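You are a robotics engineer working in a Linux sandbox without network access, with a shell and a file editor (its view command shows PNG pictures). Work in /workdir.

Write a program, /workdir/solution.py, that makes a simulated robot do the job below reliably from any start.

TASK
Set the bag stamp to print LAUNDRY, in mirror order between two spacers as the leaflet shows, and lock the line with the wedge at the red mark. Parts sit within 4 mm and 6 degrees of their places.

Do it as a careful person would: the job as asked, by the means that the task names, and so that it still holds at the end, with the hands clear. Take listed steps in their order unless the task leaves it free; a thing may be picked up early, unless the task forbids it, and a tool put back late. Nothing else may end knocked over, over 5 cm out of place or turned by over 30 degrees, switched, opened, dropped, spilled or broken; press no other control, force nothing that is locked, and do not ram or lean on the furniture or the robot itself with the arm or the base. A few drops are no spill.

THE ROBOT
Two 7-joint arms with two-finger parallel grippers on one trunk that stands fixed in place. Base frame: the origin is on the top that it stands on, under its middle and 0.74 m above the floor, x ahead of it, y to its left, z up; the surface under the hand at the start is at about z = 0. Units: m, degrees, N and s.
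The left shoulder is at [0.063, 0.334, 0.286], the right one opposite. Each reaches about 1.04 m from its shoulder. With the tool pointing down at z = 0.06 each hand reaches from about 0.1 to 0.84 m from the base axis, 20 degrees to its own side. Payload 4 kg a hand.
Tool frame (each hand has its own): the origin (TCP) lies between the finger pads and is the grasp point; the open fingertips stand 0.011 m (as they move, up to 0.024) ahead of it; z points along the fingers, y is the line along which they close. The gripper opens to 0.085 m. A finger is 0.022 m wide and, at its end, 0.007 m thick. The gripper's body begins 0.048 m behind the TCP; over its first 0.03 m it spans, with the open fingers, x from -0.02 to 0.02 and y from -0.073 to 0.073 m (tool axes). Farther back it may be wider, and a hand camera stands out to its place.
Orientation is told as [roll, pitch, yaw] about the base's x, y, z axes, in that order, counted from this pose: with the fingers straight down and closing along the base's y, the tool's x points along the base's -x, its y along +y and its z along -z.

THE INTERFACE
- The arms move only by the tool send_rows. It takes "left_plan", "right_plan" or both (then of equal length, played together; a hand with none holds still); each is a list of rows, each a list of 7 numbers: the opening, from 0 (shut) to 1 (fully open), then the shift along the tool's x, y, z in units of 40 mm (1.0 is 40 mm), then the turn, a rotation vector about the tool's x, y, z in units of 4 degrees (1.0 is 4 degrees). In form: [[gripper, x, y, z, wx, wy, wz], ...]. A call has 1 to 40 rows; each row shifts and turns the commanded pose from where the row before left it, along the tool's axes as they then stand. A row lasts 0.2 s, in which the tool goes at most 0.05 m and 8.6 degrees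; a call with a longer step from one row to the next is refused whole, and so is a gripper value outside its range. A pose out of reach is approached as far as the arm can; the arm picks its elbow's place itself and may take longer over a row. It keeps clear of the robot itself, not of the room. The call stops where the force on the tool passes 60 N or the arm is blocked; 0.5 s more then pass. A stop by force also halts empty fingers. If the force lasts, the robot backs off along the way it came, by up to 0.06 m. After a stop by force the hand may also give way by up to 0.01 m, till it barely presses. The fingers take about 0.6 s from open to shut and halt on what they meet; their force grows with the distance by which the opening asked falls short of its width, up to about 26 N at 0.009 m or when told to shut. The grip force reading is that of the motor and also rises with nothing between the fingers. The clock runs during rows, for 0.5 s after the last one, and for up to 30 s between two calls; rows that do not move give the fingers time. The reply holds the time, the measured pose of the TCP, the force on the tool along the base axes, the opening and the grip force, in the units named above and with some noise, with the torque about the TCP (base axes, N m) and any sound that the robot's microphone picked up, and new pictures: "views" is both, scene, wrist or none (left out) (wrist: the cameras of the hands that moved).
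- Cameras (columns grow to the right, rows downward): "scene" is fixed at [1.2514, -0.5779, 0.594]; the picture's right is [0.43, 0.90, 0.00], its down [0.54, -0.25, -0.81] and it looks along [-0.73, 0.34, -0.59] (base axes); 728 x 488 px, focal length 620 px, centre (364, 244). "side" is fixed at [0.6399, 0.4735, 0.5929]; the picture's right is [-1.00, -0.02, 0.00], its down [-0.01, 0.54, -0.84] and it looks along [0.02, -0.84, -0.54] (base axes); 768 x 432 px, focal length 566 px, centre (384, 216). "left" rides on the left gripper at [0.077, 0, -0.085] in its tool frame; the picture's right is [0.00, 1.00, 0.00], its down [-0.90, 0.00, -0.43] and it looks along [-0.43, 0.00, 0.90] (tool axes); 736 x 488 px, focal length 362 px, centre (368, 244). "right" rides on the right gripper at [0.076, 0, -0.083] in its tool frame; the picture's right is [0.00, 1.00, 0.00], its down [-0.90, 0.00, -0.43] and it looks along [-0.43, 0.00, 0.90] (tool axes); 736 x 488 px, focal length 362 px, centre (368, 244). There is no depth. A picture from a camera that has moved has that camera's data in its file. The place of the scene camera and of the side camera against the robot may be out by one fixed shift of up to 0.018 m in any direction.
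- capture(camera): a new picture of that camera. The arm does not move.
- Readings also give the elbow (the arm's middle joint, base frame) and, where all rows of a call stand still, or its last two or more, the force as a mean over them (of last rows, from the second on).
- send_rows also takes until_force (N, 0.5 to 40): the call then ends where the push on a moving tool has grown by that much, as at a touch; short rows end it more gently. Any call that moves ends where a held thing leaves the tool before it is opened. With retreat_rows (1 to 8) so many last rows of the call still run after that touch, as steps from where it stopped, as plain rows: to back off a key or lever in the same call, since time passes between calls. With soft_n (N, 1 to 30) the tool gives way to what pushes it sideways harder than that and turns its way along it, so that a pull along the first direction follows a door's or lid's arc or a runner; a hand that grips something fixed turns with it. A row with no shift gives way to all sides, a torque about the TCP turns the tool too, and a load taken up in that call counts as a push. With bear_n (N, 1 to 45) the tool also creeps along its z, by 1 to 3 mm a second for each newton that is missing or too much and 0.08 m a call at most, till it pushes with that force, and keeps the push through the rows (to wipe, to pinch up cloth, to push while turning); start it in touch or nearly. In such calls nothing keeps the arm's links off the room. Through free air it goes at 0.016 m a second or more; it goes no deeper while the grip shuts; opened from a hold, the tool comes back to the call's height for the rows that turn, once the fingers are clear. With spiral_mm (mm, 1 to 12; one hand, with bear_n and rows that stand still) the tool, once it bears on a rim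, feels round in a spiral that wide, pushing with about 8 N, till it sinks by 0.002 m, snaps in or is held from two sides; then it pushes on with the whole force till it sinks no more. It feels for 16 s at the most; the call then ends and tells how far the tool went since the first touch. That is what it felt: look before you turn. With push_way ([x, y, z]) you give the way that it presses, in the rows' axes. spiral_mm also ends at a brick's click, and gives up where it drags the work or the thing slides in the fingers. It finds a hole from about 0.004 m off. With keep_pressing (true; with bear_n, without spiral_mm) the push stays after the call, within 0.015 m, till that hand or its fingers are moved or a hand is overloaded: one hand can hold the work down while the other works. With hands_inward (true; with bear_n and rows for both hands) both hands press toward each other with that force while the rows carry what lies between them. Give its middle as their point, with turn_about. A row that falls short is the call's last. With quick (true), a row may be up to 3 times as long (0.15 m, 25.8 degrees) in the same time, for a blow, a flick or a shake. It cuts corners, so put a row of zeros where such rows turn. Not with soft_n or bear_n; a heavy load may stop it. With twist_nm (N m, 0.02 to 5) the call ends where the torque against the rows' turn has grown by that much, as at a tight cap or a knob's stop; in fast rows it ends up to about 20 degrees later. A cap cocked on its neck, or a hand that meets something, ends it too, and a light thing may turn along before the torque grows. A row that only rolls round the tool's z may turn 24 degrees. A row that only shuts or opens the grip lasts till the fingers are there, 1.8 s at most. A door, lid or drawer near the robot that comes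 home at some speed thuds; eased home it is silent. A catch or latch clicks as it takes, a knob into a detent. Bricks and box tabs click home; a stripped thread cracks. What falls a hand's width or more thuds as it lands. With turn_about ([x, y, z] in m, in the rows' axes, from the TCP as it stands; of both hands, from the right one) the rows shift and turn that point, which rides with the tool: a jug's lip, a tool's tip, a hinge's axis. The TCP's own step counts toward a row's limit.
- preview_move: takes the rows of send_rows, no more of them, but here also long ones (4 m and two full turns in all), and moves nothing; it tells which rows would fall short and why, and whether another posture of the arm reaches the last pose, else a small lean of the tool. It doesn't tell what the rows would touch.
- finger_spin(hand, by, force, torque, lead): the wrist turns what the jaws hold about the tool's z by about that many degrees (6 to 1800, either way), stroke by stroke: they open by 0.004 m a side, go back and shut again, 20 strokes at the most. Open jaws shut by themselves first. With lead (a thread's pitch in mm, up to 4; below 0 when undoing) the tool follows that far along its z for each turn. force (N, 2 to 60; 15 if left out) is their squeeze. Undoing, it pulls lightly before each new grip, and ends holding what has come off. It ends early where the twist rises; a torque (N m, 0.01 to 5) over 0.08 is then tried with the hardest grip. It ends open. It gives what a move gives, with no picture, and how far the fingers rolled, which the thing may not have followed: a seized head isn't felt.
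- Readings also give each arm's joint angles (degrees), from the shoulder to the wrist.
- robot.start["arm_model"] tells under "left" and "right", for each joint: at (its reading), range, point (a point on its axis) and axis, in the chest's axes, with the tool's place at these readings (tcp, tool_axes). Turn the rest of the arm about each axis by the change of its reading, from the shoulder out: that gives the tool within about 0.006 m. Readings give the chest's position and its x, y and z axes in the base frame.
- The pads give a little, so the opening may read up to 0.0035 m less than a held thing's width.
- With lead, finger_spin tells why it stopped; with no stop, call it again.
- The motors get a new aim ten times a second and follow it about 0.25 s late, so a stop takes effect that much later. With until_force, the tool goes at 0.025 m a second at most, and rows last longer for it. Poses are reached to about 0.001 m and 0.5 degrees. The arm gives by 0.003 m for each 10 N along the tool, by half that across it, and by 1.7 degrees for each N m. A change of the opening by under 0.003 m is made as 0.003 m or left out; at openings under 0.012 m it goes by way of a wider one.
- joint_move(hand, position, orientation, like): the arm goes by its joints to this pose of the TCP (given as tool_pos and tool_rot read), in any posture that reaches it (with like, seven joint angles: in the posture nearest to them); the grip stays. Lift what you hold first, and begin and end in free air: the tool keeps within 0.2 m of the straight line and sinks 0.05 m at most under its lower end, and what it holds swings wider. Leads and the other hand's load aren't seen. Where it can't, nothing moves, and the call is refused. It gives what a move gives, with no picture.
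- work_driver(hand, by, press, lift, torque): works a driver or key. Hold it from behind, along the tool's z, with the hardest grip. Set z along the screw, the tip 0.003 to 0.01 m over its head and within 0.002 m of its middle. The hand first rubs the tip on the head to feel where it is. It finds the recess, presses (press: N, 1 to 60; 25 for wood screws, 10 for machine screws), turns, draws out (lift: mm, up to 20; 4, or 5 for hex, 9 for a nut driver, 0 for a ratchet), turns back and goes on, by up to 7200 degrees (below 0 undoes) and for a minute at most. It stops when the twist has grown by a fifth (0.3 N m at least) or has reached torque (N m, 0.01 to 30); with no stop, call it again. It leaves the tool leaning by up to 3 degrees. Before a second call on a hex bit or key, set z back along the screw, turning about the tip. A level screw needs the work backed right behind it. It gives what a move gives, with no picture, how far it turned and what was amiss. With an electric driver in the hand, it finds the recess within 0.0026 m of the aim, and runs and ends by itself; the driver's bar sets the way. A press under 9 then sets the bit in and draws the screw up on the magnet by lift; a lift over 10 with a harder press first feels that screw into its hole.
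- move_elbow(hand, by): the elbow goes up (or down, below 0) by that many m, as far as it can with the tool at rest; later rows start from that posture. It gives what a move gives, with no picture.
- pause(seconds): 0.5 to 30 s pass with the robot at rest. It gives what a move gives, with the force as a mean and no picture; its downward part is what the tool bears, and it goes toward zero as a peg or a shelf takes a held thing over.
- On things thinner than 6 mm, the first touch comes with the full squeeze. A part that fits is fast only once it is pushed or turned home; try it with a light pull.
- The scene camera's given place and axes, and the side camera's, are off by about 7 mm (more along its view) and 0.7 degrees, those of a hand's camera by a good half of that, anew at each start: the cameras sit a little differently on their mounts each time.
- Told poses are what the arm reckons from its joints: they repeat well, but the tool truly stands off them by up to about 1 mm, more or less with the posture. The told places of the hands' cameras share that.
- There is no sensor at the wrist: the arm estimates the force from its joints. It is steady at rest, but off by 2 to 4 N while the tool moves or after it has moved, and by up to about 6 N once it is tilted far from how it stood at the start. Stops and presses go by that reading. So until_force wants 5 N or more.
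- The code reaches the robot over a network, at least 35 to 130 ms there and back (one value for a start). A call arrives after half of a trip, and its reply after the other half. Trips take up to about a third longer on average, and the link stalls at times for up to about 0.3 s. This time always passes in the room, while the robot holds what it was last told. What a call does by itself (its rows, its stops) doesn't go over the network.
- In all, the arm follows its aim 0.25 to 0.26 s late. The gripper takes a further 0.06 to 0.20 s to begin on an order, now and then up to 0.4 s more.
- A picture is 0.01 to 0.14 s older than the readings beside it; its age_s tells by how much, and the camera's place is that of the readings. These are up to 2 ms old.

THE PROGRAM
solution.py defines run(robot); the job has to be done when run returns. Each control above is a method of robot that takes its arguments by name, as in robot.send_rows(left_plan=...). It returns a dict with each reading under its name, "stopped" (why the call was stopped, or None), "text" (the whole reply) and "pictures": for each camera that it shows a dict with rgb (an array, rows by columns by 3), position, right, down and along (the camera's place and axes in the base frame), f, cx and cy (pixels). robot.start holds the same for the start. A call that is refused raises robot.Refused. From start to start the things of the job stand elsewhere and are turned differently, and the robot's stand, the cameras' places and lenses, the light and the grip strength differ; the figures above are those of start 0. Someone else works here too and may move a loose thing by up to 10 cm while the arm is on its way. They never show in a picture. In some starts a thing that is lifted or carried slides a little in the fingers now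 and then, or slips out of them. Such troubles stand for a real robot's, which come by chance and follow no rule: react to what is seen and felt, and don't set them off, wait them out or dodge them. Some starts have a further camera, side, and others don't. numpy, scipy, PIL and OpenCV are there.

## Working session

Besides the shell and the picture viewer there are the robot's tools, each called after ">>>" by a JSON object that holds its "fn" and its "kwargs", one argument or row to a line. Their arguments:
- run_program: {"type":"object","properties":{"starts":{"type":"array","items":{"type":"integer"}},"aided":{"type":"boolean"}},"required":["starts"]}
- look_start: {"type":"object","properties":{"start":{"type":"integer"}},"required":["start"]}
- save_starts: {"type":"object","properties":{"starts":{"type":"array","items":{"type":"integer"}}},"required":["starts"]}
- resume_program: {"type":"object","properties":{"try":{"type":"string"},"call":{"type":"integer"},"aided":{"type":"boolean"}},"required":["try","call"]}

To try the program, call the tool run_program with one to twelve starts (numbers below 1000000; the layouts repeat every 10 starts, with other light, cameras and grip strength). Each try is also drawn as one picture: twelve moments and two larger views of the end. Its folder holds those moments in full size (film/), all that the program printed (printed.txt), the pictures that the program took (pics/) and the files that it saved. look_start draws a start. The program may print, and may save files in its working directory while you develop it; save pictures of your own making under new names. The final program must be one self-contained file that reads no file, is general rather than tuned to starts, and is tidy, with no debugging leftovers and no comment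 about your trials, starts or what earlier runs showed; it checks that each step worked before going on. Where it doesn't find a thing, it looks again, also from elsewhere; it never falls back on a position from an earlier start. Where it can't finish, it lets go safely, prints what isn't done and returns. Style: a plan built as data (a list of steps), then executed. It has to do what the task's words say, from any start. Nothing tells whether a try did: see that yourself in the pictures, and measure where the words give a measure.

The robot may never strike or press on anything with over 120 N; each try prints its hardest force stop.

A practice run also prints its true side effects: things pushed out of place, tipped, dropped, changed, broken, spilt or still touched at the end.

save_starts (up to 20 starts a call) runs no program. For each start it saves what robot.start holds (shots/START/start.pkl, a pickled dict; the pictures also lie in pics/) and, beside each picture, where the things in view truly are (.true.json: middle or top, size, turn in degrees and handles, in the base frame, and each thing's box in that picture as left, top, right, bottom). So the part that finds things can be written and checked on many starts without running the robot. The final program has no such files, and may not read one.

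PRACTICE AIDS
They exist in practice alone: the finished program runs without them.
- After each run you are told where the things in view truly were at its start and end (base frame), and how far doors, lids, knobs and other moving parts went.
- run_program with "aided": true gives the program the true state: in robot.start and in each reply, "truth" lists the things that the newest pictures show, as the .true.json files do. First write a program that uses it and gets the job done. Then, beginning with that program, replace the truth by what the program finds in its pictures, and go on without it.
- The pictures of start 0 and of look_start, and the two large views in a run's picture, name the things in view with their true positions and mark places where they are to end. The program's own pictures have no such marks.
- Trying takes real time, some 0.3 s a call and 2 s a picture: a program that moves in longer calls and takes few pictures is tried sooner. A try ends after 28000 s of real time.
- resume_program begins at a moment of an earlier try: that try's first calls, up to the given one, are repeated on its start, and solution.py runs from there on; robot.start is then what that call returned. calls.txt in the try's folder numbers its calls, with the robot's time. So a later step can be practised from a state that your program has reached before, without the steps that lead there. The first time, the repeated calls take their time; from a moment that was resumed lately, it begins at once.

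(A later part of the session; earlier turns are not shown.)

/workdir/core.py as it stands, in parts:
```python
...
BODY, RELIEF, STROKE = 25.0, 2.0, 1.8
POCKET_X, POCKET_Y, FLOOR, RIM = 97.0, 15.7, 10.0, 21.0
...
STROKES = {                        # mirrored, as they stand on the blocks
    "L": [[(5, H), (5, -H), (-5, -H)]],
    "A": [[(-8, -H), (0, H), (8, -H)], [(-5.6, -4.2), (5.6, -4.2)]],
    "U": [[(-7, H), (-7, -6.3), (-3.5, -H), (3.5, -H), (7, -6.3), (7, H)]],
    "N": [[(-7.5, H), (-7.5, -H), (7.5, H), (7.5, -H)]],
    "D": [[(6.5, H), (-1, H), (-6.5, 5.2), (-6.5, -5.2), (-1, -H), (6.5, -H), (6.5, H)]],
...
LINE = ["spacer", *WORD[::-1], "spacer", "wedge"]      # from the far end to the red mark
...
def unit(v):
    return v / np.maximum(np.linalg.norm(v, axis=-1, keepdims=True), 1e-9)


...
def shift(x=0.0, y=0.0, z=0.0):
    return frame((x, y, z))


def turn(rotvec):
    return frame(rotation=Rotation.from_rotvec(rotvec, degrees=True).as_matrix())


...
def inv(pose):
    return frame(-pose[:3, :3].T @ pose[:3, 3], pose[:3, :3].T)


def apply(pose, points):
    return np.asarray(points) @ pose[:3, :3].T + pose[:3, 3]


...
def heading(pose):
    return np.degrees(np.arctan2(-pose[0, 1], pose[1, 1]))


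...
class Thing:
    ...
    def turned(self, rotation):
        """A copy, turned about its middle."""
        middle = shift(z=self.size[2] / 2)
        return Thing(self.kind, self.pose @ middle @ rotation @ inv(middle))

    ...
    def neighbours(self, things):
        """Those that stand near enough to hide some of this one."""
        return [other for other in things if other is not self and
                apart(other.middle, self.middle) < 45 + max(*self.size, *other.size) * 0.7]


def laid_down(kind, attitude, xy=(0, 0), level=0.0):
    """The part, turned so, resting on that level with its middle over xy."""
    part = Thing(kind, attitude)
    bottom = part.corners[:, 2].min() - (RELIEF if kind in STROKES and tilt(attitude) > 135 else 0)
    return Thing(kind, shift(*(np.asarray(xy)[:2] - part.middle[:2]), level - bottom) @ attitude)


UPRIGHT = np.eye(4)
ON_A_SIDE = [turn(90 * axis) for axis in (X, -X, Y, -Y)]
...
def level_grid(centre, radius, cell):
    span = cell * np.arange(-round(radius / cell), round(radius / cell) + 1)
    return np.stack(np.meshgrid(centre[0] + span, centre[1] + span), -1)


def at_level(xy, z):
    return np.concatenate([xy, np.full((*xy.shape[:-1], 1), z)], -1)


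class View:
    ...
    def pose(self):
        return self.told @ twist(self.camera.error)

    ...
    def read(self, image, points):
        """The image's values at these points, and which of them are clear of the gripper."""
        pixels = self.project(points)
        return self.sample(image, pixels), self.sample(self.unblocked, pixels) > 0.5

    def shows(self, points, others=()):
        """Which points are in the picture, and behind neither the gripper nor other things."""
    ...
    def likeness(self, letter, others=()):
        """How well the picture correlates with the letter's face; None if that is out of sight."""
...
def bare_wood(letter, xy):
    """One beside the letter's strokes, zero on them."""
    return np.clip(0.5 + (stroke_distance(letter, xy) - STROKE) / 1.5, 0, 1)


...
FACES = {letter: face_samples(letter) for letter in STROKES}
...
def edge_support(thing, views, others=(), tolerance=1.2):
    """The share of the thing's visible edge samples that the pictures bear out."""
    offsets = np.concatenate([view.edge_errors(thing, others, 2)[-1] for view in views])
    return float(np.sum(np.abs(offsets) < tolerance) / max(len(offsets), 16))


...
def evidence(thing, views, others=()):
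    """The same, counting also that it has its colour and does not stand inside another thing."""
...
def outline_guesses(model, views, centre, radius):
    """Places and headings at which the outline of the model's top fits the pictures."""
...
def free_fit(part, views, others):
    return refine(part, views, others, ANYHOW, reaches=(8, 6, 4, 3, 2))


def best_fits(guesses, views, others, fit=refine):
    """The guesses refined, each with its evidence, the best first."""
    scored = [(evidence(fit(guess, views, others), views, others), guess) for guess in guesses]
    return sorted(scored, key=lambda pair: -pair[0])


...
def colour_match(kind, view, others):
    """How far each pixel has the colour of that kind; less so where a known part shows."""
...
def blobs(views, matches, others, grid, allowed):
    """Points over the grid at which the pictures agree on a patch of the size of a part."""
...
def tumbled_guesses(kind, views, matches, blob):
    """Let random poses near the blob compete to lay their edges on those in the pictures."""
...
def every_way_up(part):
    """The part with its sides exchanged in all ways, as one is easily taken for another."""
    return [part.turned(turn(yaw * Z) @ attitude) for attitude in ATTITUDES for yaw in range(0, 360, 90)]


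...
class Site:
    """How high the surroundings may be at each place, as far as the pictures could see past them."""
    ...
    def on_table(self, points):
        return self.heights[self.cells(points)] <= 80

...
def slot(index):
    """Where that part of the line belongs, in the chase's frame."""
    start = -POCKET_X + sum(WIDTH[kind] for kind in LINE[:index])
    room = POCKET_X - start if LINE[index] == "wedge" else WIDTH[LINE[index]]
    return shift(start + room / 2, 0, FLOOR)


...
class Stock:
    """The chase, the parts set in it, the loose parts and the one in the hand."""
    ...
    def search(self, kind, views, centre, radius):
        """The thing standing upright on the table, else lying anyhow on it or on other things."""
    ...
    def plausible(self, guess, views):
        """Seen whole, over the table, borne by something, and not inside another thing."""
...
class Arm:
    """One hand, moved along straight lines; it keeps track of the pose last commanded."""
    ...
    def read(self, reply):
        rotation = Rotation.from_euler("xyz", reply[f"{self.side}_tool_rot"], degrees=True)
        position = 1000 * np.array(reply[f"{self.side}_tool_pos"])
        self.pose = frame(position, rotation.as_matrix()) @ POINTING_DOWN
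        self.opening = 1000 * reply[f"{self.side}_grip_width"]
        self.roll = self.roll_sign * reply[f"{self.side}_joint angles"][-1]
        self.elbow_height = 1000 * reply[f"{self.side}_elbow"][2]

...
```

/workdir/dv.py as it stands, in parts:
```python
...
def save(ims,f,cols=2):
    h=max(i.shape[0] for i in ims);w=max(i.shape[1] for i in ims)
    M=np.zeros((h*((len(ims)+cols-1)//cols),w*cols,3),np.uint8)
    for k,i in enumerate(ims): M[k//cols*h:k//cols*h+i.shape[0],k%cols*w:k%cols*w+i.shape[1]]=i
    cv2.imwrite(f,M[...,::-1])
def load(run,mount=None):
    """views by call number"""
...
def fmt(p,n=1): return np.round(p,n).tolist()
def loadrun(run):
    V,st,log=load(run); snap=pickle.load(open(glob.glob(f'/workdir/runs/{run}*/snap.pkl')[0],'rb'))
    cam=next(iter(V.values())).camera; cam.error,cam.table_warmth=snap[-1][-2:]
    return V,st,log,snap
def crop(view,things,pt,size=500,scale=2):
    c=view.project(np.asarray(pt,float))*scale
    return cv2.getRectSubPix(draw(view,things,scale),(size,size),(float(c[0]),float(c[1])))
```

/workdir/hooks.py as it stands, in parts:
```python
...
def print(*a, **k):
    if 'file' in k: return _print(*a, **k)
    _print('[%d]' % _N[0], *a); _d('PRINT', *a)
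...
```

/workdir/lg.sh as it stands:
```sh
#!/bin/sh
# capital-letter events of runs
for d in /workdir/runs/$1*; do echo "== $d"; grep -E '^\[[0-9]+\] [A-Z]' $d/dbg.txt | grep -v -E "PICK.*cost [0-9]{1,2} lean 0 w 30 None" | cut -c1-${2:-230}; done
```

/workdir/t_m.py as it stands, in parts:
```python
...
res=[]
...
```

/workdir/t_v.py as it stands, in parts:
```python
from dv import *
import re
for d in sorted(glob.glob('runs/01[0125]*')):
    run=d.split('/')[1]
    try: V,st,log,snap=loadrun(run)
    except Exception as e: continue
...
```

>>> {"fn": "run_program", "kwargs": {
  "starts": [111,128,130,132,133,135],
  "aided": true
}}

```text
start 111: the program ran to its end; ended at 933 s after 569 calls; force stops 0; side effects: none; picture: runs/017_start111/film.png
truly, at the start (base frame, m): stamp chase middle [0.505, -0.309, 0.011], turned 113.0 degrees; spacer block middle [0.611, -0.165, 0.011], turned 62.0 degrees; letter y block middle [0.345, -0.208, 0.014], turned -121.0 degrees; letter r block middle [0.815, -0.471, 0.014], turned -31.0 degrees; letter d block middle [0.565, -0.099, 0.014], turned 168.0 degrees; letter n block middle [0.763, -0.333, 0.014], turned -26.0 degrees; letter u block middle [0.617, -0.232, 0.014], turned 16.0 degrees; letter a block middle [0.707, -0.391, 0.014], turned 24.0 degrees; letter l block middle [0.688, -0.497, 0.014], turned -16.0 degrees; spacer block middle [0.595, -0.438, 0.011], turned 4.0 degrees; locking wedge middle [0.415, -0.133, 0.012], turned 153.0 degrees; leaflet middle [0.355, -0.564, 0.133], turned 135.0 degrees; letter p block middle [0.496, -0.149, 0.014], turned 135.0 degrees; leaflet middle [0.219, -0.743, 0.133], turned -45.0 degrees; letter t block middle [0.657, -0.31, 0.014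], turned -45.0 degrees; letter v block middle [0.734, -0.281, 0.014], turned 135.0 degrees
truly, at the end (base frame, m): stamp chase middle [0.506, -0.309, 0.011], turned 113.0 degrees; spacer block middle [0.54, -0.392, 0.021], turned 113.0 degrees; letter y block middle [0.533, -0.373, 0.024], turned 113.0 degrees; letter r block middle [0.524, -0.353, 0.024], turned 113.0 degrees; letter d block middle [0.516, -0.334, 0.024], turned 113.0 degrees; letter n block middle [0.508, -0.314, 0.024], turned 113.0 degrees; letter u block middle [0.499, -0.293, 0.024], turned 113.0 degrees; letter a block middle [0.49, -0.272, 0.024], turned 113.0 degrees; letter l block middle [0.482, -0.252, 0.024], turned 113.0 degrees; spacer block middle [0.476, -0.238, 0.021], turned -67.0 degrees; locking wedge middle [0.47, -0.226, 0.022], turned -67.0 degrees; letter t block middle [0.657, -0.31, 0.014], turned -45.0 degrees; letter p block middle [0.496, -0.149, 0.014], turned 135.0 degrees; letter v block middle [0.734, -0.281, 0.014], turned 135.0 degrees; leaflet middle [0.355, -0.564, 0.133], turned 135.0 degrees; teal t-shirt middle [0.126, 0.14, 0.025], its own corners (two of the hem, then the upper outer ends) [[0.145, 0.192, 0.006], [0.127, 0.133, 0.005], [0.059, 0.161, 0.004], [0.238, 0.09, 0.005]], the middle of its top edge [0.119, 0.083, 0.005], 22% lying open
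[68] Looking again: injected drop.
[236] Looking again: the U is not where it was.
[309] Looking again: injected drop.
[391] Looking again: injected drop.
[475] Looking again: injected drop.
[508] Looking again: the wedge does not sit in the fingers as it should.
[566] The stamp is set to print LAUNDRY and locked.

start 128: the program ran to its end; ended at 883 s after 560 calls; force stops 0; side effects: none; picture: runs/017_start128/film.png
truly, at the start (base frame, m): stamp chase middle [0.509, -0.321, 0.011], turned 152.0 degrees; spacer block middle [0.546, -0.16, 0.011], turned -82.0 degrees; letter y block middle [0.595, -0.261, 0.014], turned 103.0 degrees; letter r block middle [0.753, -0.368, 0.014], turned -114.0 degrees; letter d block middle [0.396, -0.097, 0.014], turned -69.0 degrees; letter n block middle [0.63, -0.42, 0.014], turned -75.0 degrees; letter u block middle [0.51, -0.007, 0.014], turned -143.0 degrees; letter a block middle [0.361, -0.181, 0.014], turned -48.0 degrees; letter l block middle [0.878, -0.432, 0.014], turned 177.0 degrees; spacer block middle [0.701, -0.338, 0.011], turned 97.0 degrees; locking wedge middle [0.615, -0.109, 0.012], turned -50.0 degrees; leaflet middle [0.392, -0.529, 0.133], turned 147.0 degrees; letter p block middle [0.496, -0.149, 0.014], turned 135.0 degrees; letter t block middle [0.657, -0.31, 0.014], turned -45.0 degrees; teal t-shirt middle [0.126, 0.14, 0.025], its own corners (two of the hem, then the upper outer ends) [[0.145, 0.192, 0.006], [0.127, 0.133, 0.005], [0.059, 0.161, 0.004], [0.238, 0.09, 0.005]], the middle of its top edge [0.119, 0.083, 0.005], 22% lying open; letter v block middle [0.734, -0.281, 0.014], turned 135.0 degrees
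truly, at the end (base frame, m): stamp chase middle [0.509, -0.321, 0.011], turned 152.0 degrees; spacer block middle [0.441, -0.285, 0.021], turned -28.0 degrees; letter y block middle [0.572, -0.353, 0.024], turned 152.0 degrees; letter r block middle [0.552, -0.343, 0.024], turned 152.0 degrees; letter d block middle [0.534, -0.333, 0.024], turned 152.0 degrees; letter n block middle [0.514, -0.323, 0.024], turned -28.0 degrees; letter u block middle [0.494, -0.313, 0.024], turned 152.0 degrees; letter a block middle [0.474, -0.302, 0.024], turned 152.0 degrees; letter l block middle [0.455, -0.292, 0.024], turned 152.0 degrees; spacer block middle [0.589, -0.362, 0.021], turned 152.0 degrees; locking wedge middle [0.429, -0.278, 0.022], turned -28.0 degrees; letter p block middle [0.497, -0.148, 0.014], turned 135.0 degrees; letter t block middle [0.657, -0.31, 0.014], turned -45.0 degrees; leaflet middle [0.392, -0.529, 0.133], turned 147.0 degrees; letter v block middle [0.734, -0.281, 0.014], turned 135.0 degrees; teal t-shirt middle [0.126, 0.14, 0.025], its own corners (two of the hem, then the upper outer ends) [[0.145, 0.192, 0.006], [0.127, 0.133, 0.005], [0.059, 0.161, 0.004], [0.238, 0.09, 0.005]], the middle of its top edge [0.119, 0.083, 0.005], 22% lying open
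[151] Looking again: injected drop.
[336] Looking again: injected drop.
[420] Looking again: injected drop.
[453] Looking again: injected drop.
[557] The stamp is set to print LAUNDRY and locked.

start 130: the program ran to its end; ended at 790 s after 522 calls; force stops 0; side effects: none; picture: runs/017_start130/film.png
truly, at the start (base frame, m): stamp chase middle [0.55, -0.392, 0.011], turned -22.0 degrees; spacer block middle [0.477, -0.029, 0.011], turned 73.0 degrees; letter y block middle [0.77, -0.418, 0.014], turned -40.0 degrees; letter r block middle [0.71, -0.228, 0.014], turned -7.0 degrees; letter d block middle [0.359, -0.216, 0.014], turned -103.0 degrees; letter n block middle [0.843, -0.449, 0.014], turned 130.0 degrees; letter u block middle [0.451, -0.25, 0.014], turned 107.0 degrees; letter a block middle [0.423, -0.297, 0.014], turned 45.0 degrees; letter l block middle [0.807, -0.342, 0.014], turned -131.0 degrees; spacer block middle [0.462, -0.087, 0.011], turned 20.0 degrees; locking wedge middle [0.69, -0.344, 0.012], turned -141.0 degrees; leaflet middle [0.378, -0.549, 0.133], turned 131.0 degrees; letter p block middle [0.496, -0.149, 0.014], turned 135.0 degrees; leaflet middle [0.218, -0.743, 0.133], turned -45.0 degrees; teal t-shirt middle [0.126, 0.14, 0.025], its own corners (two of the hem, then the upper outer ends) [[0.145, 0.192, 0.006], [0.127, 0.133, 0.005], [0.059, 0.161, 0.004], [0.238, 0.09, 0.005]], the middle of its top edge [0.119, 0.083, 0.005], 22% lying open
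truly, at the end (base frame, m): stamp chase middle [0.55, -0.392, 0.011], turned -22.0 degrees; spacer block middle [0.622, -0.42, 0.021], turned -22.0 degrees; letter y block middle [0.485, -0.366, 0.024], turned -22.0 degrees; letter r block middle [0.506, -0.374, 0.024], turned -22.0 degrees; letter d block middle [0.525, -0.382, 0.024], turned -22.0 degrees; letter n block middle [0.545, -0.39, 0.024], turned 158.0 degrees; letter u block middle [0.566, -0.398, 0.024], turned -22.0 degrees; letter a block middle [0.588, -0.407, 0.024], turned -22.0 degrees; letter l block middle [0.607, -0.415, 0.024], turned -22.0 degrees; spacer block middle [0.467, -0.358, 0.021], turned -22.0 degrees; locking wedge middle [0.634, -0.425, 0.022], turned 158.0 degrees; letter t block middle [0.66, -0.309, 0.014], turned -50.0 degrees; letter v block middle [0.734, -0.281, 0.014], turned 135.0 degrees; leaflet middle [0.378, -0.549, 0.133], turned 131.0 degrees; letter p block middle [0.496, -0.149, 0.014], turned 135.0 degrees; teal t-shirt middle [0.126, 0.14, 0.025], its own corners (two of the hem, then the upper outer ends) [[0.145, 0.192, 0.006], [0.127, 0.133, 0.005], [0.059, 0.161, 0.004], [0.238, 0.09, 0.005]], the middle of its top edge [0.119, 0.083, 0.005], 22% lying open
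[122] Looking again: the hand was stopped on its way, or lost what it held.
[171] Looking again: injected drop.
[199] Looking again: injected drop.
[386] Looking again: injected drop.
[417] Looking again: injected drop.
[519] The stamp is set to print LAUNDRY and locked.

start 132: the program ran to its end; ended at 2014 s after 949 calls; force stops 0; side effects: none; picture: runs/017_start132/film.png
truly, at the start (base frame, m): stamp chase middle [0.438, -0.28, 0.011], turned -84.0 degrees; spacer block middle [0.516, -0.021, 0.011], turned -26.0 degrees; letter y block middle [0.676, -0.466, 0.014], turned 132.0 degrees; letter r block middle [0.819, -0.364, 0.014], turned 173.0 degrees; letter d block middle [0.324, -0.125, 0.014], turned -172.0 degrees; letter n block middle [0.797, -0.3, 0.014], turned -127.0 degrees; letter u block middle [0.434, -0.076, 0.014], turned -126.0 degrees; letter a block middle [0.534, -0.075, 0.014], turned 26.0 degrees; letter l block middle [0.723, -0.389, 0.014], turned -179.0 degrees; spacer block middle [0.603, -0.123, 0.011], turned -109.0 degrees; locking wedge middle [0.609, -0.183, 0.012], turned 70.0 degrees; leaflet middle [0.333, -0.527, 0.133], turned 129.0 degrees; letter p block middle [0.496, -0.149, 0.014], turned 135.0 degrees; leaflet middle [0.218, -0.743, 0.133], turned -45.0 degrees; letter t block middle [0.657, -0.31, 0.014], turned -45.0 degrees
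truly, at the end (base frame, m): stamp chase middle [0.438, -0.28, 0.011], turned -84.0 degrees; spacer block middle [0.516, -0.021, 0.011], turned -26.0 degrees; letter y block middle [0.431, -0.21, 0.024], turned -84.0 degrees; letter r block middle [0.433, -0.232, 0.024], turned -84.0 degrees; letter d block middle [0.436, -0.253, 0.024], turned -84.0 degrees; letter n block middle [0.438, -0.274, 0.024], turned 96.0 degrees; letter u block middle [0.44, -0.297, 0.024], turned -84.0 degrees; letter a block middle [0.442, -0.32, 0.024], turned -84.0 degrees; letter l block middle [0.442, -0.359, 0.025], turned 6.0 degrees; spacer block middle [0.429, -0.19, 0.021], turned -84.0 degrees; locking wedge middle [0.609, -0.183, 0.012], turned 70.0 degrees; letter v block middle [0.734, -0.281, 0.014], turned 135.0 degrees; letter t block middle [0.657, -0.31, 0.014], turned -45.0 degrees; letter p block middle [0.496, -0.149, 0.014], turned 135.0 degrees; teal t-shirt middle [0.126, 0.14, 0.025], its own corners (two of the hem, then the upper outer ends) [[0.145, 0.192, 0.006], [0.127, 0.133, 0.005], [0.059, 0.161, 0.004], [0.238, 0.09, 0.005]], the middle of its top edge [0.119, 0.083, 0.005], 22% lying open
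[68] Looking again: injected drop.
[200] Looking again: the N is not where it was.
[229] Looking again: injected drop.
[305] Looking again: injected drop.
[430] Looking again: injected drop.
[486] Looking again: the L is nowhere to be seen.
[543] Looking again: the L is nowhere to be seen.
[600] Looking again: the L is nowhere to be seen.
[657] Looking again: the L is nowhere to be seen.
[714] Looking again: the L is nowhere to be seen.
[775] Looking again: the L is not where it was.
[832] Looking again: the L is nowhere to be seen.
[889] Looking again: the L is nowhere to be seen.
[946] Looking again: the L is nowhere to be seen.
[946] Stopped: 10 attempts did not work. Not done: set the L, set the spacer, set the wedge, lock the line.

start 133: the program ran to its end; ended at 732 s after 496 calls; force stops 0; side effects: none; picture: runs/017_start133/film.png
truly, at the start (base frame, m): stamp chase middle [0.469, -0.278, 0.011], turned 157.0 degrees; spacer block middle [0.513, -0.047, 0.011], turned 134.0 degrees; letter y block middle [0.399, -0.119, 0.014], turned -169.0 degrees; letter r block middle [0.798, -0.299, 0.014], turned 117.0 degrees; letter d block middle [0.638, -0.133, 0.014], turned 68.0 degrees; letter n block middle [0.72, -0.404, 0.014], turned 57.0 degrees; letter u block middle [0.477, 0.013, 0.014], turned -150.0 degrees; letter a block middle [0.635, -0.365, 0.014], turned -60.0 degrees; letter l block middle [0.674, -0.189, 0.014], turned -28.0 degrees; spacer block middle [0.485, -0.085, 0.011], turned -140.0 degrees; locking wedge middle [0.567, -0.388, 0.012], turned 128.0 degrees; leaflet middle [0.378, -0.51, 0.133], turned 126.0 degrees; letter p block middle [0.496, -0.149, 0.014], turned 135.0 degrees; letter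 t block middle [0.657, -0.31, 0.014], turned -45.0 degrees; leaflet middle [0.219, -0.743, 0.133], turned -45.0 degrees
truly, at the end (base frame, m): stamp chase middle [0.469, -0.278, 0.011], turned 157.0 degrees; spacer block middle [0.398, -0.248, 0.021], turned -23.0 degrees; letter y block middle [0.534, -0.305, 0.024], turned 157.0 degrees; letter r block middle [0.513, -0.297, 0.024], turned 157.0 degrees; letter d block middle [0.494, -0.289, 0.024], turned 157.0 degrees; letter n block middle [0.474, -0.28, 0.024], turned 157.0 degrees; letter u block middle [0.453, -0.271, 0.024], turned 157.0 degrees; letter a block middle [0.432, -0.263, 0.024], turned 157.0 degrees; letter l block middle [0.413, -0.255, 0.024], turned 157.0 degrees; spacer block middle [0.552, -0.313, 0.021], turned 157.0 degrees; locking wedge middle [0.387, -0.243, 0.022], turned 157.0 degrees; letter p block middle [0.496, -0.149, 0.014], turned 138.0 degrees; leaflet middle [0.378, -0.51, 0.133], turned 126.0 degrees; letter t block middle [0.657, -0.31, 0.014], turned -45.0 degrees; letter v block middle [0.734, -0.281, 0.014], turned 135.0 degrees; teal t-shirt middle [0.126, 0.14, 0.025], its own corners (two of the hem, then the upper outer ends) [[0.145, 0.192, 0.006], [0.127, 0.133, 0.005], [0.059, 0.161, 0.004], [0.238, 0.09, 0.005]], the middle of its top edge [0.119, 0.083, 0.005], 22% lying open
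[66] Looking again: injected drop.
[289] Looking again: injected drop.
[316] Looking again: injected drop.
[343] Looking again: the chase is not where it was.
[413] Looking again: injected drop.
[493] The stamp is set to print LAUNDRY and locked.

start 135: the program ran to its end; ended at 993 s after 642 calls; force stops 0; side effects: none; picture: runs/017_start135/film.png
truly, at the start (base frame, m): stamp chase middle [0.467, -0.316, 0.011], turned 163.0 degrees; spacer block middle [0.363, -0.08, 0.011], turned 73.0 degrees; letter y block middle [0.46, -0.115, 0.014], turned -23.0 degrees; letter r block middle [0.898, -0.458, 0.014], turned 47.0 degrees; letter d block middle [0.445, -0.033, 0.014], turned -125.0 degrees; letter n block middle [0.688, -0.362, 0.014], turned 88.0 degrees; letter u block middle [0.502, -0.085, 0.014], turned 68.0 degrees; letter a block middle [0.608, -0.124, 0.014], turned 134.0 degrees; letter l block middle [0.754, -0.497, 0.014], turned 35.0 degrees; spacer block middle [0.796, -0.309, 0.011], turned -13.0 degrees; locking wedge middle [0.326, -0.245, 0.012], turned 55.0 degrees; leaflet middle [0.371, -0.55, 0.133], turned 143.0 degrees; leaflet middle [0.218, -0.743, 0.133], turned -45.0 degrees; letter p block middle [0.496, -0.149, 0.014], turned 135.0 degrees; letter t block middle [0.657, -0.31, 0.014], turned -45.0 degrees; teal t-shirt middle [0.126, 0.14, 0.025], its own corners (two of the hem, then the upper outer ends) [[0.145, 0.192, 0.006], [0.127, 0.133, 0.005], [0.059, 0.161, 0.004], [0.238, 0.09, 0.005]], the middle of its top edge [0.119, 0.083, 0.005], 22% lying open
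truly, at the end (base frame, m): stamp chase middle [0.467, -0.316, 0.011], turned 163.0 degrees; spacer block middle [0.553, -0.342, 0.021], turned -17.0 degrees; letter y block middle [0.534, -0.337, 0.024], turned 163.0 degrees; letter r block middle [0.513, -0.33, 0.024], turned 163.0 degrees; letter d block middle [0.493, -0.324, 0.024], turned 163.0 degrees; letter n block middle [0.472, -0.318, 0.024], turned 163.0 degrees; letter u block middle [0.451, -0.311, 0.024], turned 163.0 degrees; letter a block middle [0.429, -0.304, 0.024], turned 163.0 degrees; letter l block middle [0.409, -0.298, 0.024], turned 163.0 degrees; spacer block middle [0.393, -0.293, 0.021], turned 163.0 degrees; locking wedge middle [0.38, -0.289, 0.022], turned -17.0 degrees; leaflet middle [0.371, -0.55, 0.133], turned 143.0 degrees; letter p block middle [0.496, -0.149, 0.014], turned 135.0 degrees; letter t block middle [0.657, -0.31, 0.014], turned -45.0 degrees; letter v block middle [0.734, -0.281, 0.014], turned 135.0 degrees; teal t-shirt middle [0.126, 0.14, 0.025], its own corners (two of the hem, then the upper outer ends) [[0.145, 0.192, 0.006], [0.127, 0.133, 0.005], [0.059, 0.161, 0.004], [0.238, 0.09, 0.005]], the middle of its top edge [0.119, 0.083, 0.005], 22% lying open
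[91] Looking again: injected drop.
[197] Looking again: injected drop.
[256] Looking again: the chase is not where it was.
[429] Looking again: injected drop.
[536] Looking again: injected drop.
[639] The stamp is set to print LAUNDRY and locked.
```

```bash
cd /workdir; ./lg.sh 017_start132 260 | grep -v -E "UNFIRM|HOLD" | sed -n '/\[42[0-9]\] INJECT/,$p' | head -24; cat > t_w.py <<'E'
from dv import *
V,st,log,snap=loadrun('017_start132')
ns=[n for n in V if 430<n<446]; print(ns)
sn=[s for s in snap if s[0]<=446][-1]; ch=Thing('chase',sn[5]); line=[Thing(LINE[i],ch.pose@slot(i)) for i in range(sn[6])]
print([t for t in V[ns[-1]].truth if 'letter l' in t['name']])
save([crop(V[n],[],[442,-359,25],400,3) for n in ns],'v/a.png',4)
E
python t_w.py
```

```text
[428] INJECT drop L t 0.96 lean 30 in chase frame [70.0, 10.0, 106.0]
[430] PRINT Looking again: injected drop.
[444] TAKE 4 missing ['L'] new [] cpu 20
[463] CONFIRM chase False [0.0, 0.0, 0.0, 0.0, 0.0, 0.0] 0.63 
[463] TAKE 6 missing ['L'] new [] cpu 41
[486] TAKE 7 missing ['L'] new [] cpu 39
[486] PRINT Looking again: the L is nowhere to be seen.
[501] TAKE 4 missing ['L'] new [] cpu 19
[520] CONFIRM chase False [0.0, 0.0, 0.0, 0.0, 0.0, 0.0] 0.64 
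[520] TAKE 6 missing ['chase', 'L'] new [] cpu 14
[543] TAKE 7 missing ['L'] new [] cpu 43
[543] PRINT Looking again: the L is nowhere to be seen.
[558] TAKE 4 missing ['L'] new [] cpu 19
[577] TAKE 6 missing ['L'] new [] cpu 37
[600] TAKE 7 missing ['L'] new [] cpu 44
[600] PRINT Looking again: the L is nowhere to be seen.
[615] TAKE 4 missing ['L'] new [] cpu 25
[634] CONFIRM chase False [0.0, 0.0, 0.0, 0.0, 0.0, 0.0] 0.63 
[634] TAKE 6 missing ['L'] new [] cpu 50
[657] TAKE 7 missing ['L'] new [] cpu 46
[657] PRINT Looking again: the L is nowhere to be seen.
[672] TAKE 4 missing ['L'] new [] cpu 19
[691] CONFIRM chase False [0.0, 0.0, 0.0, 0.0, 0.0, 0.0] 0.63 
[691] TAKE 6 missing ['L'] new [] cpu 50
[435, 438, 441, 444]
[{'name': 'letter l block', 'centre': [0.442, -0.359, 0.025], 'size': [0.018, 0.03, 0.027], 'yaw': 6.0, 'tilt': 90, 'foot_top_z': [0.01, 0.04]}]
```

View /workdir/v/a.png

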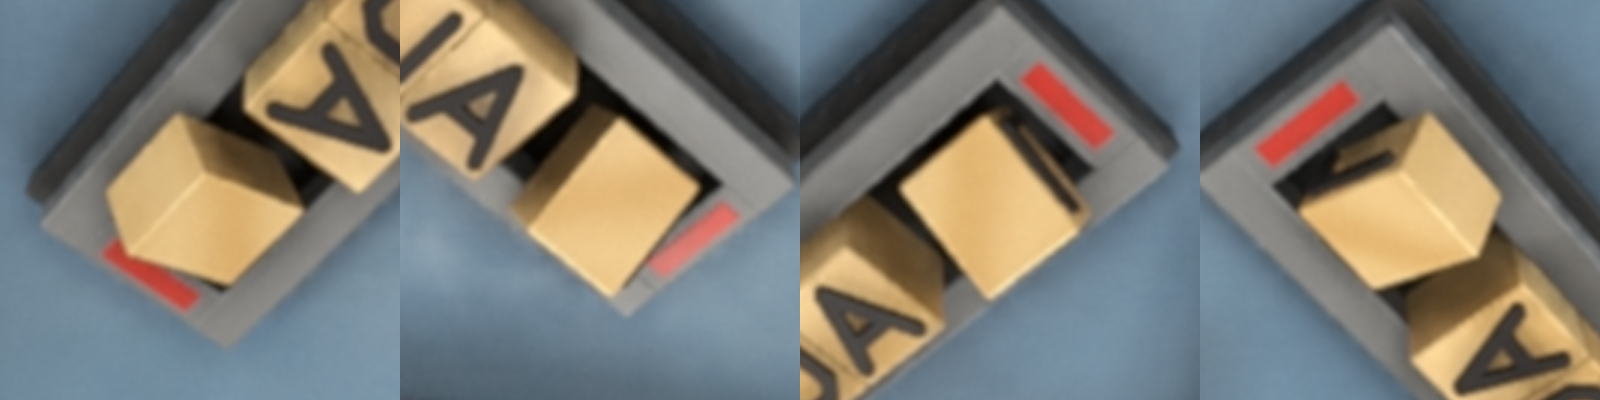

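```bash
cd /workdir; cat > t_w.py <<'E'
from dv import *
import types,time
V,st,log,snap=loadrun('017_start132')
sn=[s for s in snap if s[0]<=444][-1]
s=Stock(); s.chase=Thing('chase',sn[5]); s.loose=[Thing(k,p) for k,p in sn[4]]; s.set_count=sn[6]
arm=Arm(types.SimpleNamespace(start=st),'right')
s.site=Site([V[n] for n in sorted(V)[:6]],[Thing(k,p) for k,p in snap[1][4]]+[Thing('chase',snap[1][5])],arm.shoulder+550*X+50*Y,430.)
views=[V[n] for n in (435,438,441,444)]; others=s.things; grid=level_grid(sn[2],sn[3],3); kind='L'
matches = [colour_match(kind, view, others) for view in views]
B=blobs(views, matches, others, grid, s.site.on_table(grid)); print(fmt(B))
for blob in B[:2]:
    guesses = tumbled_guesses(kind, views, matches, blob)
    for attitude, level in itertools.product((UPRIGHT, *ON_A_SIDE[::2]), (0, FLOOR)):
        guesses += outline_guesses(laid_down(kind, attitude, level=level), views, blob, 12)[:2]
    rough = [free_fit(guess, views, others) for guess in guesses]
    print([(fmt(p.middle,0),round(edge_support(p,views,others),2)) for p in rough])
    ways = every_way_up(max(rough, key=lambda part: edge_support(part, views, others)))
    F=best_fits(ways, views, others, free_fit)
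    for sup,p in F[:5]: print(round(sup,2),fmt(p.middle),fmt(p.pose[:3,2]),round(edge_support(p,views,others),2),[v.likeness(p,others) for v in views],s.plausible(p,views))
    if blob is B[0]: best=F[0][1]
C=s.chase.pose
for a in (90,-90):
    t=laid_down('L',turn((heading(C)+90)*Z)@turn(90*X)@turn((a-90)*Z),[442,-359],FLOOR); free_fit(t,views,others)
    print('true?',fmt(t.middle),fmt(t.pose[:3,2]),round(evidence(t,views,others),2),round(edge_support(t,views,others),2),[v.likeness(t,others) for v in views],s.plausible(t,views))
    if a==90: t1=t
save([crop(v,[p]+others,[442,-359,25],400,3) for p in (best,t1) for v in views],'v/a.png',4)
E
python t_w.py
```

```text
[[437.6, -364.4, 26.0], [554.6, -208.4, 11.0], [557.6, -253.4, 56.0], [509.6, -214.4, 56.0], [437.6, -253.4, 41.0], [443.6, -298.4, 41.0], [341.6, -364.4, 36.0], [386.6, -439.4, 16.0]]
[([443.0, -359.0, 25.0], 0.87), ([443.0, -359.0, 25.0], 0.71), ([443.0, -358.0, 25.0], 0.6), ([443.0, -359.0, 25.0], 0.72), ([443.0, -359.0, 25.0], 0.87), ([443.0, -358.0, 25.0], 0.61), ([442.0, -366.0, 16.0], 0.28), ([434.0, -374.0, 7.0], 0.22), ([441.0, -369.0, 19.0], 0.33), ([446.0, -374.0, 24.0], 0.23), ([440.0, -367.0, 18.0], 0.35), ([436.0, -368.0, 15.0], 0.42), ([445.0, -361.0, 28.0], 0.34), ([443.0, -363.0, 29.0], 0.34), ([445.0, -361.0, 24.0], 0.3), ([442.0, -358.0, 24.0], 0.38)]
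0.5 [442.7, -358.6, 24.9] [0.1, -1.0, 0.0] 0.86 [None, None, 0.5122530261683049, 0.6472639641236574] True
0.37 [442.9, -357.4, 26.9] [-0.5, 0.2, -0.8] 0.52 [None, None, None, None] True
0.37 [442.9, -357.4, 26.9] [-0.5, 0.2, -0.8] 0.52 [None, None, None, None] True
0.32 [439.1, -358.6, 26.0] [0.8, 0.1, -0.5] 0.46 [None, None, None, None] False
0.32 [439.1, -358.6, 26.0] [0.8, 0.1, -0.5] 0.46 [None, None, None, None] False
[([545.0, -207.0, 8.0], 0.26), ([547.0, -207.0, 5.0], 0.31), ([545.0, -207.0, 6.0], 0.31), ([546.0, -207.0, 6.0], 0.27), ([548.0, -207.0, 5.0], 0.31), ([546.0, -206.0, 5.0], 0.54), ([551.0, -221.0, 14.0], 0.21), ([549.0, -224.0, 18.0], 0.22), ([553.0, -220.0, 19.0], 0.29), ([554.0, -221.0, 20.0], 0.18), ([546.0, -205.0, 7.0], 0.51), ([547.0, -207.0, 7.0], 0.59)]
0.36 [546.3, -205.5, 7.0] [-0.7, 0.7, -0.0] 0.51 [None, None, None, None] False
0.35 [546.2, -205.1, 6.6] [-0.7, 0.7, -0.0] 0.5 [None, None, None, None] False
0.35 [549.4, -204.4, 4.0] [-0.4, -0.3, -0.9] 0.49 [None, None, None, None] False
0.35 [549.4, -204.4, 4.0] [-0.4, -0.3, -0.9] 0.49 [None, None, None, None] False
0.33 [546.8, -205.7, 4.1] [0.6, 0.7, -0.2] 0.47 [None, None, None, None] False
true? [444.8, -360.1, 27.5] [0.1, -1.0, -0.0] 0.1 0.32 [None, None, 0.35231930743781514, 0.2434616099817277] True
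true? [444.4, -357.9, 27.4] [-0.1, -1.0, -0.2] 0.24 0.34 [None, None, None, None] True
```

```bash
cd /workdir; cat cases.py t_m.py t_n.py tn.sh
```

```text
"""collect the take() calls after drops: views, stock before, truth of missing things"""
from dv import *
def kind_of(t):
    n=t['name'].split(); return n[1].upper() if n[0]=='letter' else {'spacer':'spacer','locking':'wedge','stamp':'chase'}.get(n[0])
def cases(pattern):
    for d in sorted(glob.glob('/workdir/runs/'+pattern+'*')):
        run=d.split('/')[-1]; V,st,log,snap=loadrun(run); site=None
        for n,nv,centre,radius,loose,chase,count,err,tw in snap:
            vs=[v for k,v in V.items() if k<=n][-nv:]
            if site is None: first=vs; site=1; continue
            if radius>200 or chase is None: continue
            s=Stock(); s.chase=Thing('chase',chase); s.loose=[Thing(*p) for p in loose]; s.set_count=count
            if site==1: site=Site(first,s.things,np.array([610,-280,0]),SURVEYED)
            s.site=site
            tr={}
            for v in vs:
                for t in v.truth or []:
                    if kind_of(t) in WIDTH: tr[(kind_of(t),tuple(np.round(t['centre'],2)))]=t
            for (k,_),t in tr.items():
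                c=1000*np.array(t['centre'])
                if apart(c,centre)<radius and not any(p.kind==k and np.linalg.norm(p.middle-c)<4 for p in s.things):
                    s2=Stock(); s2.__dict__.update(s.__dict__)
                    s2.loose=[p for p in s.loose if any(kk==p.kind and np.linalg.norm(p.middle-1000*np.array(u['centre']))<4 for (kk,_),u in tr.items()) or apart(p.middle,centre)>radius]
                    yield '%s@%d'%(run[:3]+'_'+run[9:],n),k,vs,s2,centre,radius,t
def truemid(t): return 1000*np.array(t['centre'])
def mid(p): return apply(p.pose,(p.size[2]+RELIEF*(p.kind in STROKES))/2*Z)
from cases import *
import time,sys
rng=np.random.default_rng(0)
def oracle(k,t,vs,s):
    g=[]
    for i in range(6000):
        R=frame(rotation=Rotation.random(random_state=rng).as_matrix())
        if abs(tilt(R)-t['tilt'])<10:
            p=Thing(k,R); p.pose=shift(*truemid(t)-mid(p))@R; g.append(p)
    if t['tilt']<3: g=[laid_down(k,turn(t['yaw']*Z),truemid(t),1000*t['foot_top_z'][0])]
    f=[refine(p,vs,s.things,ANYHOW/3,reaches=(8,5,3,2)) for p in g[:150]]
    return max(f,key=lambda p:shape_support(p,vs,s.things)-np.linalg.norm(truemid(t)-mid(p))/20)
out=[]; known={}
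allc=list(cases(sys.argv[1]))
for name,k,vs,s,centre,radius,t in allc:
    key=(name[:7],k,tuple(t['centre']))
    near=[q for q in known if q[:2]==key[:2] and np.abs(np.array(q[2])-key[2]).max()<.0015]
    new=not near
    if new: known[key]=oracle(k,t,vs,s)
    out.append((name,k,vs,s,centre,radius,t,known[near[0] if near else key],new))
res=[]
for name,k,vs,s,centre,radius,t,p,new in out:
    if not new: continue
    s.loose=s.loose+[o[7] for o in out if o[0]==name and o[7] is not p]
    for v in vs:
        for a in ('image','tint','unblocked'): v.__dict__.pop(a,None)
    res.append((name,k,vs,s,centre,radius,t,p))
    print(name,k,t['tilt'],round(tilt(p.pose)),fmt(truemid(t)-mid(p)),'ev %.2f edge %.2f face %.2f'%(evidence(p,vs,s.things),edge_support(p,vs,s.things),face_support(p,vs,s.things)))
pickle.dump(res,open('cases_%s.pkl'%sys.argv[1],'wb'))
from cases import *
import time,sys
C=[c for f in sorted(glob.glob('cases_*.pkl')) for c in pickle.load(open(f,'rb'))]
for name,k,vs,s,centre,radius,t,p in C[int(sys.argv[1])::2]:
  if len(sys.argv)>2 and sys.argv[2] not in name+k: continue
  for rep in range(int(sys.argv[3]) if len(sys.argv)>3 else 1):
    t0=time.process_time(); o=s.things
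    q=s.search(k,vs,centre,radius)
    if q is None: print(name[2:],k,t['tilt'],'NONE',flush=True); continue
    d=np.linalg.norm(q.middle-p.middle); zz=q.pose[:3,2]@p.pose[:3,2]
    ok=d<1.5 and (zz>.99 or k=='spacer' and zz<-.99)
    print(name[2:],k,t['tilt'],'ok' if ok else 'BAD','d%.1f zz%.2f ev%.2f t%.0f'%(d,zz,evidence(q,vs,o),time.process_time()-t0),flush=True)
#!/bin/sh
export OMP_NUM_THREADS=1 OPENBLAS_NUM_THREADS=1; cd /workdir; python -c "import dv"
timeout 570 python t_n.py 0 "$@" > o1.txt 2>&1 & sleep 2; timeout 568 python t_n.py 1 "$@" > o2.txt 2>&1; wait
cat o1.txt o2.txt | grep -c " ok "; cat o1.txt o2.txt | grep -v " ok " | sort; cat o1.txt o2.txt | grep -E "ev0.[56]" | sort -u -k1,2
```

```bash
cd /workdir; export OMP_NUM_THREADS=1 OPENBLAS_NUM_THREADS=1; python -c "import dv"; (timeout 560 python t_m.py 017 > o1.txt 2>&1 & sleep 2; (timeout 270 python t_m.py 016; timeout 280 python t_m.py 015_start12 ) > o2.txt 2>&1; wait); cut -c1-110 o1.txt o2.txt | awk '$3>5' ; ls -la cases_*
```

```text
017_111@83 Y 90 91 [-1.3, 0.4, -0.3] ev 0.74 edge 0.97 face 0.76
017_111@323 L 90 91 [-1.7, -0.2, -0.1] ev 0.76 edge 0.82 face 0.93
017_111@405 spacer 90 89 [-1.6, -0.4, -0.0] ev 0.68 edge 0.91 face 1.00
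017_111@436 spacer 180 180 [-1.9, -0.3, 0.1] ev 0.79 edge 0.79 face 1.00
017_111@489 wedge 90 91 [-2.0, -0.0, -0.3] ev 0.84 edge 0.87 face 1.00
017_128@165 U 90 91 [0.5, 0.2, 0.1] ev 0.83 edge 0.95 face 0.87
017_128@350 spacer 90 90 [0.1, 0.3, 0.4] ev 0.80 edge 0.80 face 1.00
017_128@435 wedge 90 92 [0.1, 0.7, -0.3] ev 0.93 edge 0.93 face 1.00
017_128@467 wedge 90 92 [-0.3, 0.7, -0.1] ev 0.99 edge 0.99 face 1.00
017_128@496 wedge 90 90 [-0.0, 0.2, 0.1] ev 1.00 edge 1.00 face 1.00
017_130@186 N 90 90 [0.1, -0.7, 0.1] ev 0.71 edge 0.92 face 0.77
017_130@213 N 90 91 [0.2, -0.1, 0.2] ev 0.67 edge 0.95 face 0.70
017_130@243 N 90 89 [0.2, -0.1, 0.1] ev 0.80 edge 0.94 face 0.85
017_130@400 spacer 90 90 [0.7, -0.4, 0.1] ev 0.84 edge 0.84 face 1.00
017_132@82 Y 90 90 [-0.1, 0.7, -0.1] ev 0.92 edge 0.99 face 0.92
017_132@243 N 43 43 [0.1, 0.6, 0.2] ev 0.87 edge 0.93 face 0.93
017_132@319 U 90 89 [-0.6, 0.3, 0.3] ev 0.77 edge 0.92 face 0.83
017_132@345 U 90 89 [-0.1, 0.4, 0.1] ev 0.76 edge 0.96 face 0.79
017_132@444 L 90 90 [-0.7, 0.9, -0.5] ev 0.39 edge 0.69 face 0.56
017_133@80 Y 30 30 [0.0, 0.7, 0.1] ev 0.94 edge 0.99 face 0.95
017_133@303 spacer 90 89 [-0.0, 0.8, 0.4] ev 0.81 edge 0.81 face 1.00
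017_133@330 spacer 180 179 [-0.5, 0.5, 0.3] ev 0.83 edge 0.83 face 1.00
017_133@362 spacer 180 180 [-0.8, 0.4, 0.6] ev 0.90 edge 0.90 face 1.00
017_133@427 wedge 90 90 [-0.4, 0.1, 0.3] ev 0.98 edge 0.98 face 1.00
017_135@105 R 90 90 [0.8, -0.0, -0.1] ev 0.70 edge 1.00 face 0.70
017_135@134 R 90 89 [-0.1, -0.1, -0.1] ev 0.80 edge 0.90 face 0.89
017_135@211 D 90 91 [-0.6, -2.5, 0.7] ev 0.67 edge 0.96 face 0.70
017_135@443 spacer 90 90 [0.7, 0.1, 0.4] ev 0.76 edge 0.76 face 1.00
017_135@472 spacer 90 90 [0.6, -0.5, 0.4] ev 0.79 edge 0.79 face 1.00
017_135@580 wedge 90 91 [0.2, -0.6, -0.2] ev 1.00 edge 1.00 face 1.00
016_111@102 Y 58 59 [-1.4, -0.1, -0.3] ev 0.90 edge 0.98 face 0.92
016_111@124 Y 90 91 [-1.0, 1.1, 0.4] ev 0.73 edge 0.94 face 0.78
016_111@153 Y 90 90 [-1.2, 0.4, 0.3] ev 0.79 edge 0.96 face 0.83
016_114@386 spacer 90 90 [-0.6, -0.0, 0.4] ev 0.78 edge 0.78 face 1.00
016_114@467 wedge 90 91 [-0.8, 0.5, 0.6] ev 0.92 edge 0.92 face 1.00
016_114@494 wedge 90 90 [-0.5, 0.2, 0.1] ev 0.94 edge 0.94 face 1.00
016_128@58 spacer 90 91 [-0.4, 0.7, -0.0] ev 0.97 edge 0.97 face 1.00
016_128@83 spacer 90 90 [0.4, 0.4, 0.1] ev 0.84 edge 0.84 face 1.00
016_128@133 Y 35 35 [-0.3, -0.1, -0.0] ev 0.95 edge 0.99 face 0.96
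016_128@276 U 36 36 [-0.4, 0.7, -0.3] ev 0.87 edge 0.90 face 0.96
016_128@414 spacer 90 89 [-0.2, 0.4, 0.4] ev 0.93 edge 0.93 face 1.00
016_128@447 spacer 180 174 [0.4, -0.8, -0.2] ev 0.00 edge 0.59 face 1.00
016_128@447 T 90 90 [0.0, 0.4, 0.6] ev 0.90 edge 0.97 face 0.92
016_129@191 N 102 102 [0.6, -0.6, 0.3] ev 0.68 edge 0.89 face 0.77
016_129@271 U 90 90 [0.6, 0.2, -0.1] ev 0.83 edge 0.97 face 0.86
016_129@461 wedge 90 92 [0.6, -0.2, -0.2] ev 1.00 edge 1.00 face 1.00
016_129@491 wedge 90 91 [0.1, 0.0, 0.0] ev 0.95 edge 0.95 face 1.00
015_127@85 Y 31 32 [-0.0, -0.0, 0.2] ev 0.95 edge 0.98 face 0.96
015_127@227 D 72 72 [-0.4, 0.1, 0.2] ev 0.89 edge 0.94 face 0.94
015_127@267 D 37 37 [-0.4, 0.7, -0.5] ev 0.89 edge 0.94 face 0.95
015_127@342 N 90 90 [-0.3, 0.2, 0.4] ev 0.81 edge 0.87 face 0.93
015_127@368 N 90 91 [0.1, 0.5, -0.3] ev 0.92 edge 0.99 face 0.93
015_127@396 N 90 91 [-0.2, 0.6, 0.0] ev 0.88 edge 0.99 face 0.89
-rw-r--r-- 1 agent agent  349627109 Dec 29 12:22 cases_011.pkl
-rw-r--r-- 1 agent agent  925883880 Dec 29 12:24 cases_012.pkl
-rw-r--r-- 1 agent agent  335334494 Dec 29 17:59 cases_015_start12.pkl
-rw-r--r-- 1 agent agent 1176062294 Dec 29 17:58 cases_016.pkl
-rw-r--r-- 1 agent agent 1714498163 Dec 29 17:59 cases_017.pkl
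```

```bash
cd /workdir; df -h . | tail -1; free -g | head -2; mkdir -p cs; cat > t_w.py <<'E'
from cases import *
import os
for f in sorted(glob.glob('cases_*.pkl')):
    for c in pickle.load(open(f,'rb')):
        for v in c[2]:
            for a in ('image','tint','unblocked'): v.__dict__.pop(a,None)
        pickle.dump(c,open('cs/%s_%s_%d.pkl'%(c[0],c[1],c[6]['tilt']),'wb'))
    os.remove(f)
E
python t_w.py; du -sh cs; ls cs | wc -l
python - <<'E'
s=open('/workdir/t_n.py').read()
s=s.replace("C=[c for f in sorted(glob.glob('cases_*.pkl')) for c in pickle.load(open(f,'rb'))]\nfor name,k,vs,s,centre,radius,t,p in C[int(sys.argv[1])::2]:\n  if len(sys.argv)>2 and sys.argv[2] not in name+k: continue\n","import re\nfor f in [f for f in sorted(glob.glob('cs/*.pkl')) if re.search(sys.argv[2],f)][int(sys.argv[1])::2]:\n  name,k,vs,s,centre,radius,t,p=pickle.load(open(f,'rb'))\n")
open('/workdir/t_n.py','w').write(s)
s=open('/workdir/t_m.py').read()
s=s.replace("pickle.dump(res,open('cases_%s.pkl'%sys.argv[1],'wb'))","    for v in vs:\n        for a in ('image','tint','unblocked'): v.__dict__.pop(a,None)\n    pickle.dump(res.pop(),open('cs/%s_%s_%d.pkl'%(name,k,t['tilt']),'wb'))")
open('/workdir/t_m.py','w').write(s)
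E
cat > t_w.py <<'E'
from cases import *
T=[];F=[]
for f in sorted(glob.glob('cs/*.pkl')):
    if f.split('_')[-2] not in STROKES: continue
    name,k,vs,s,centre,radius,t,p=pickle.load(open(f,'rb'))
    if t['tilt']<5: continue
    for v in vs:
        for q,L in [(p,T)]+[(p.turned(turn(180*a)),F) for a in (X,Y)]:
            l=v.likeness(q,s.things)
            if l is not None: L.append((unit(apply(inv(q.pose),v.pose[:3,3])-BODY*Z)[2],l))
for L in (T,F):
    L=np.array(L)
    for a in (.25,.3,.35,.4,.5,.6,.7,.8):
        x=L[(L[:,0]>=a)&(L[:,0]<(a+.05 if a<.4 else a+.1 if a<.8 else 2)),1]
        if len(x): print(a,len(x),fmt(np.percentile(x,[0,10,50,90,100]),2))
    print()
E
python t_w.py
```

```text
/dev/vda        252G   11G   71G  14% /
               total        used        free      shared  buff/cache   available
Mem:               3           0           3           0           0           3
1.4G	cs
158
0.25 4 [0.77, 0.81, 0.91, 0.92, 0.92]
0.3 14 [0.56, 0.63, 0.87, 0.97, 0.97]
0.35 10 [0.81, 0.9, 0.95, 0.97, 0.97]
0.4 14 [0.76, 0.77, 0.92, 0.95, 0.98]
0.5 12 [0.8, 0.85, 0.95, 0.97, 0.98]
0.6 5 [0.7, 0.78, 0.94, 0.98, 0.98]
0.7 5 [0.92, 0.93, 0.94, 0.96, 0.96]
0.8 16 [0.92, 0.94, 0.97, 0.98, 0.99]

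0.25 6 [-0.14, 0.07, 0.37, 0.49, 0.51]
0.3 8 [-0.05, 0.05, 0.19, 0.31, 0.43]
0.35 16 [-0.2, 0.13, 0.24, 0.38, 0.53]
0.4 18 [-0.12, -0.07, 0.26, 0.52, 0.83]
0.5 28 [-0.26, -0.1, 0.23, 0.33, 0.35]
0.6 6 [-0.17, -0.17, 0.07, 0.22, 0.26]
0.7 4 [-0.33, -0.29, -0.19, -0.17, -0.16]
0.8 6 [-0.29, -0.26, -0.2, -0.05, -0.05]
```

```bash
cd /workdir; cat > t_w.py <<'E'
from cases import *
def like(self, letter, others, mode):
    xy, sight = FACES[letter.kind], unit(apply(inv(letter.pose), self.pose[:3, 3]) - BODY * Z)
    points = apply(letter.pose, at_level(xy, BODY))
    shown = self.shows(points, letter.neighbours(others))
    if sight[2] < 0.25 or shown.mean() < 0.6: return None
    passing = np.linspace(0, RELIEF, 3)[:, None, None] * sight[:2] / sight[2]
    bare = bare_wood(letter.kind, xy[shown] + passing).min(0)
    seen = self.read(self.image, points[shown])[0][:, 0]
    if mode in (1,3): seen=np.log(np.maximum(seen,0)+20)
    if mode==4: seen=self.read(self.tint, points[shown])[0]
    if mode in (2,3):
        B=np.c_[np.ones(len(seen)),xy[shown]]; P=np.linalg.pinv(B); seen=seen-B@(P@seen); bare=bare-B@(P@bare)
    return float(unit(seen - seen.mean()) @ unit(bare - bare.mean()))
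T=[];F=[]
for f in sorted(glob.glob('cs/*.pkl')):
    if f.split('_')[-2] not in STROKES: continue
    name,k,vs,s,centre,radius,t,p=pickle.load(open(f,'rb'))
    if t['tilt']<5: continue
    if '132@444' in f:
        p=max((free_fit(Thing('L',shift(*np.random.normal(size=3))@p.pose),vs,s.things) for _ in range(10)),key=lambda q:edge_support(q,vs,s.things))
        print([[like(v,p,s.things,m) for m in range(5)] for v in vs])
    for v in vs:
        for q,L in [(p,T)]+[(p.turned(turn(180*a)),F) for a in (X,Y,Z)]:
            l=[like(v,q,s.things,m) for m in range(5)]
            if l[0] is not None and not (L is F and k=='N'): L.append(l)
for L in (T,F): print(np.round(np.percentile(L,[0,3,10,50,90,97,100],axis=0).T,2))
E
python t_w.py
```

```text
[[None, None, None, None, None], [None, None, None, None, None], [0.5139460403948486, 0.5108843745702234, 0.8417357677013583, 0.8186835554683655, 0.3520022927826684], [0.6496545697959037, 0.6868462234176701, 0.8653491981041684, 0.865124246799324, 0.7178297425092974]]
[[0.51 0.72 0.79 0.94 0.97 0.98 0.99]
 [0.51 0.76 0.82 0.93 0.97 0.98 0.98]
 [0.78 0.82 0.86 0.95 0.98 0.98 0.99]
 [0.82 0.86 0.88 0.94 0.97 0.98 0.98]
 [0.04 0.23 0.35 0.64 0.82 0.86 0.9 ]]
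[[-0.37 -0.26 -0.18  0.2   0.59  0.66  0.83]
 [-0.42 -0.27 -0.18  0.19  0.59  0.65  0.86]
 [-0.53 -0.48 -0.22  0.13  0.65  0.7   0.84]
 [-0.53 -0.47 -0.25  0.09  0.65  0.68  0.87]
 [-0.4  -0.28 -0.18  0.05  0.44  0.52  0.63]]
```

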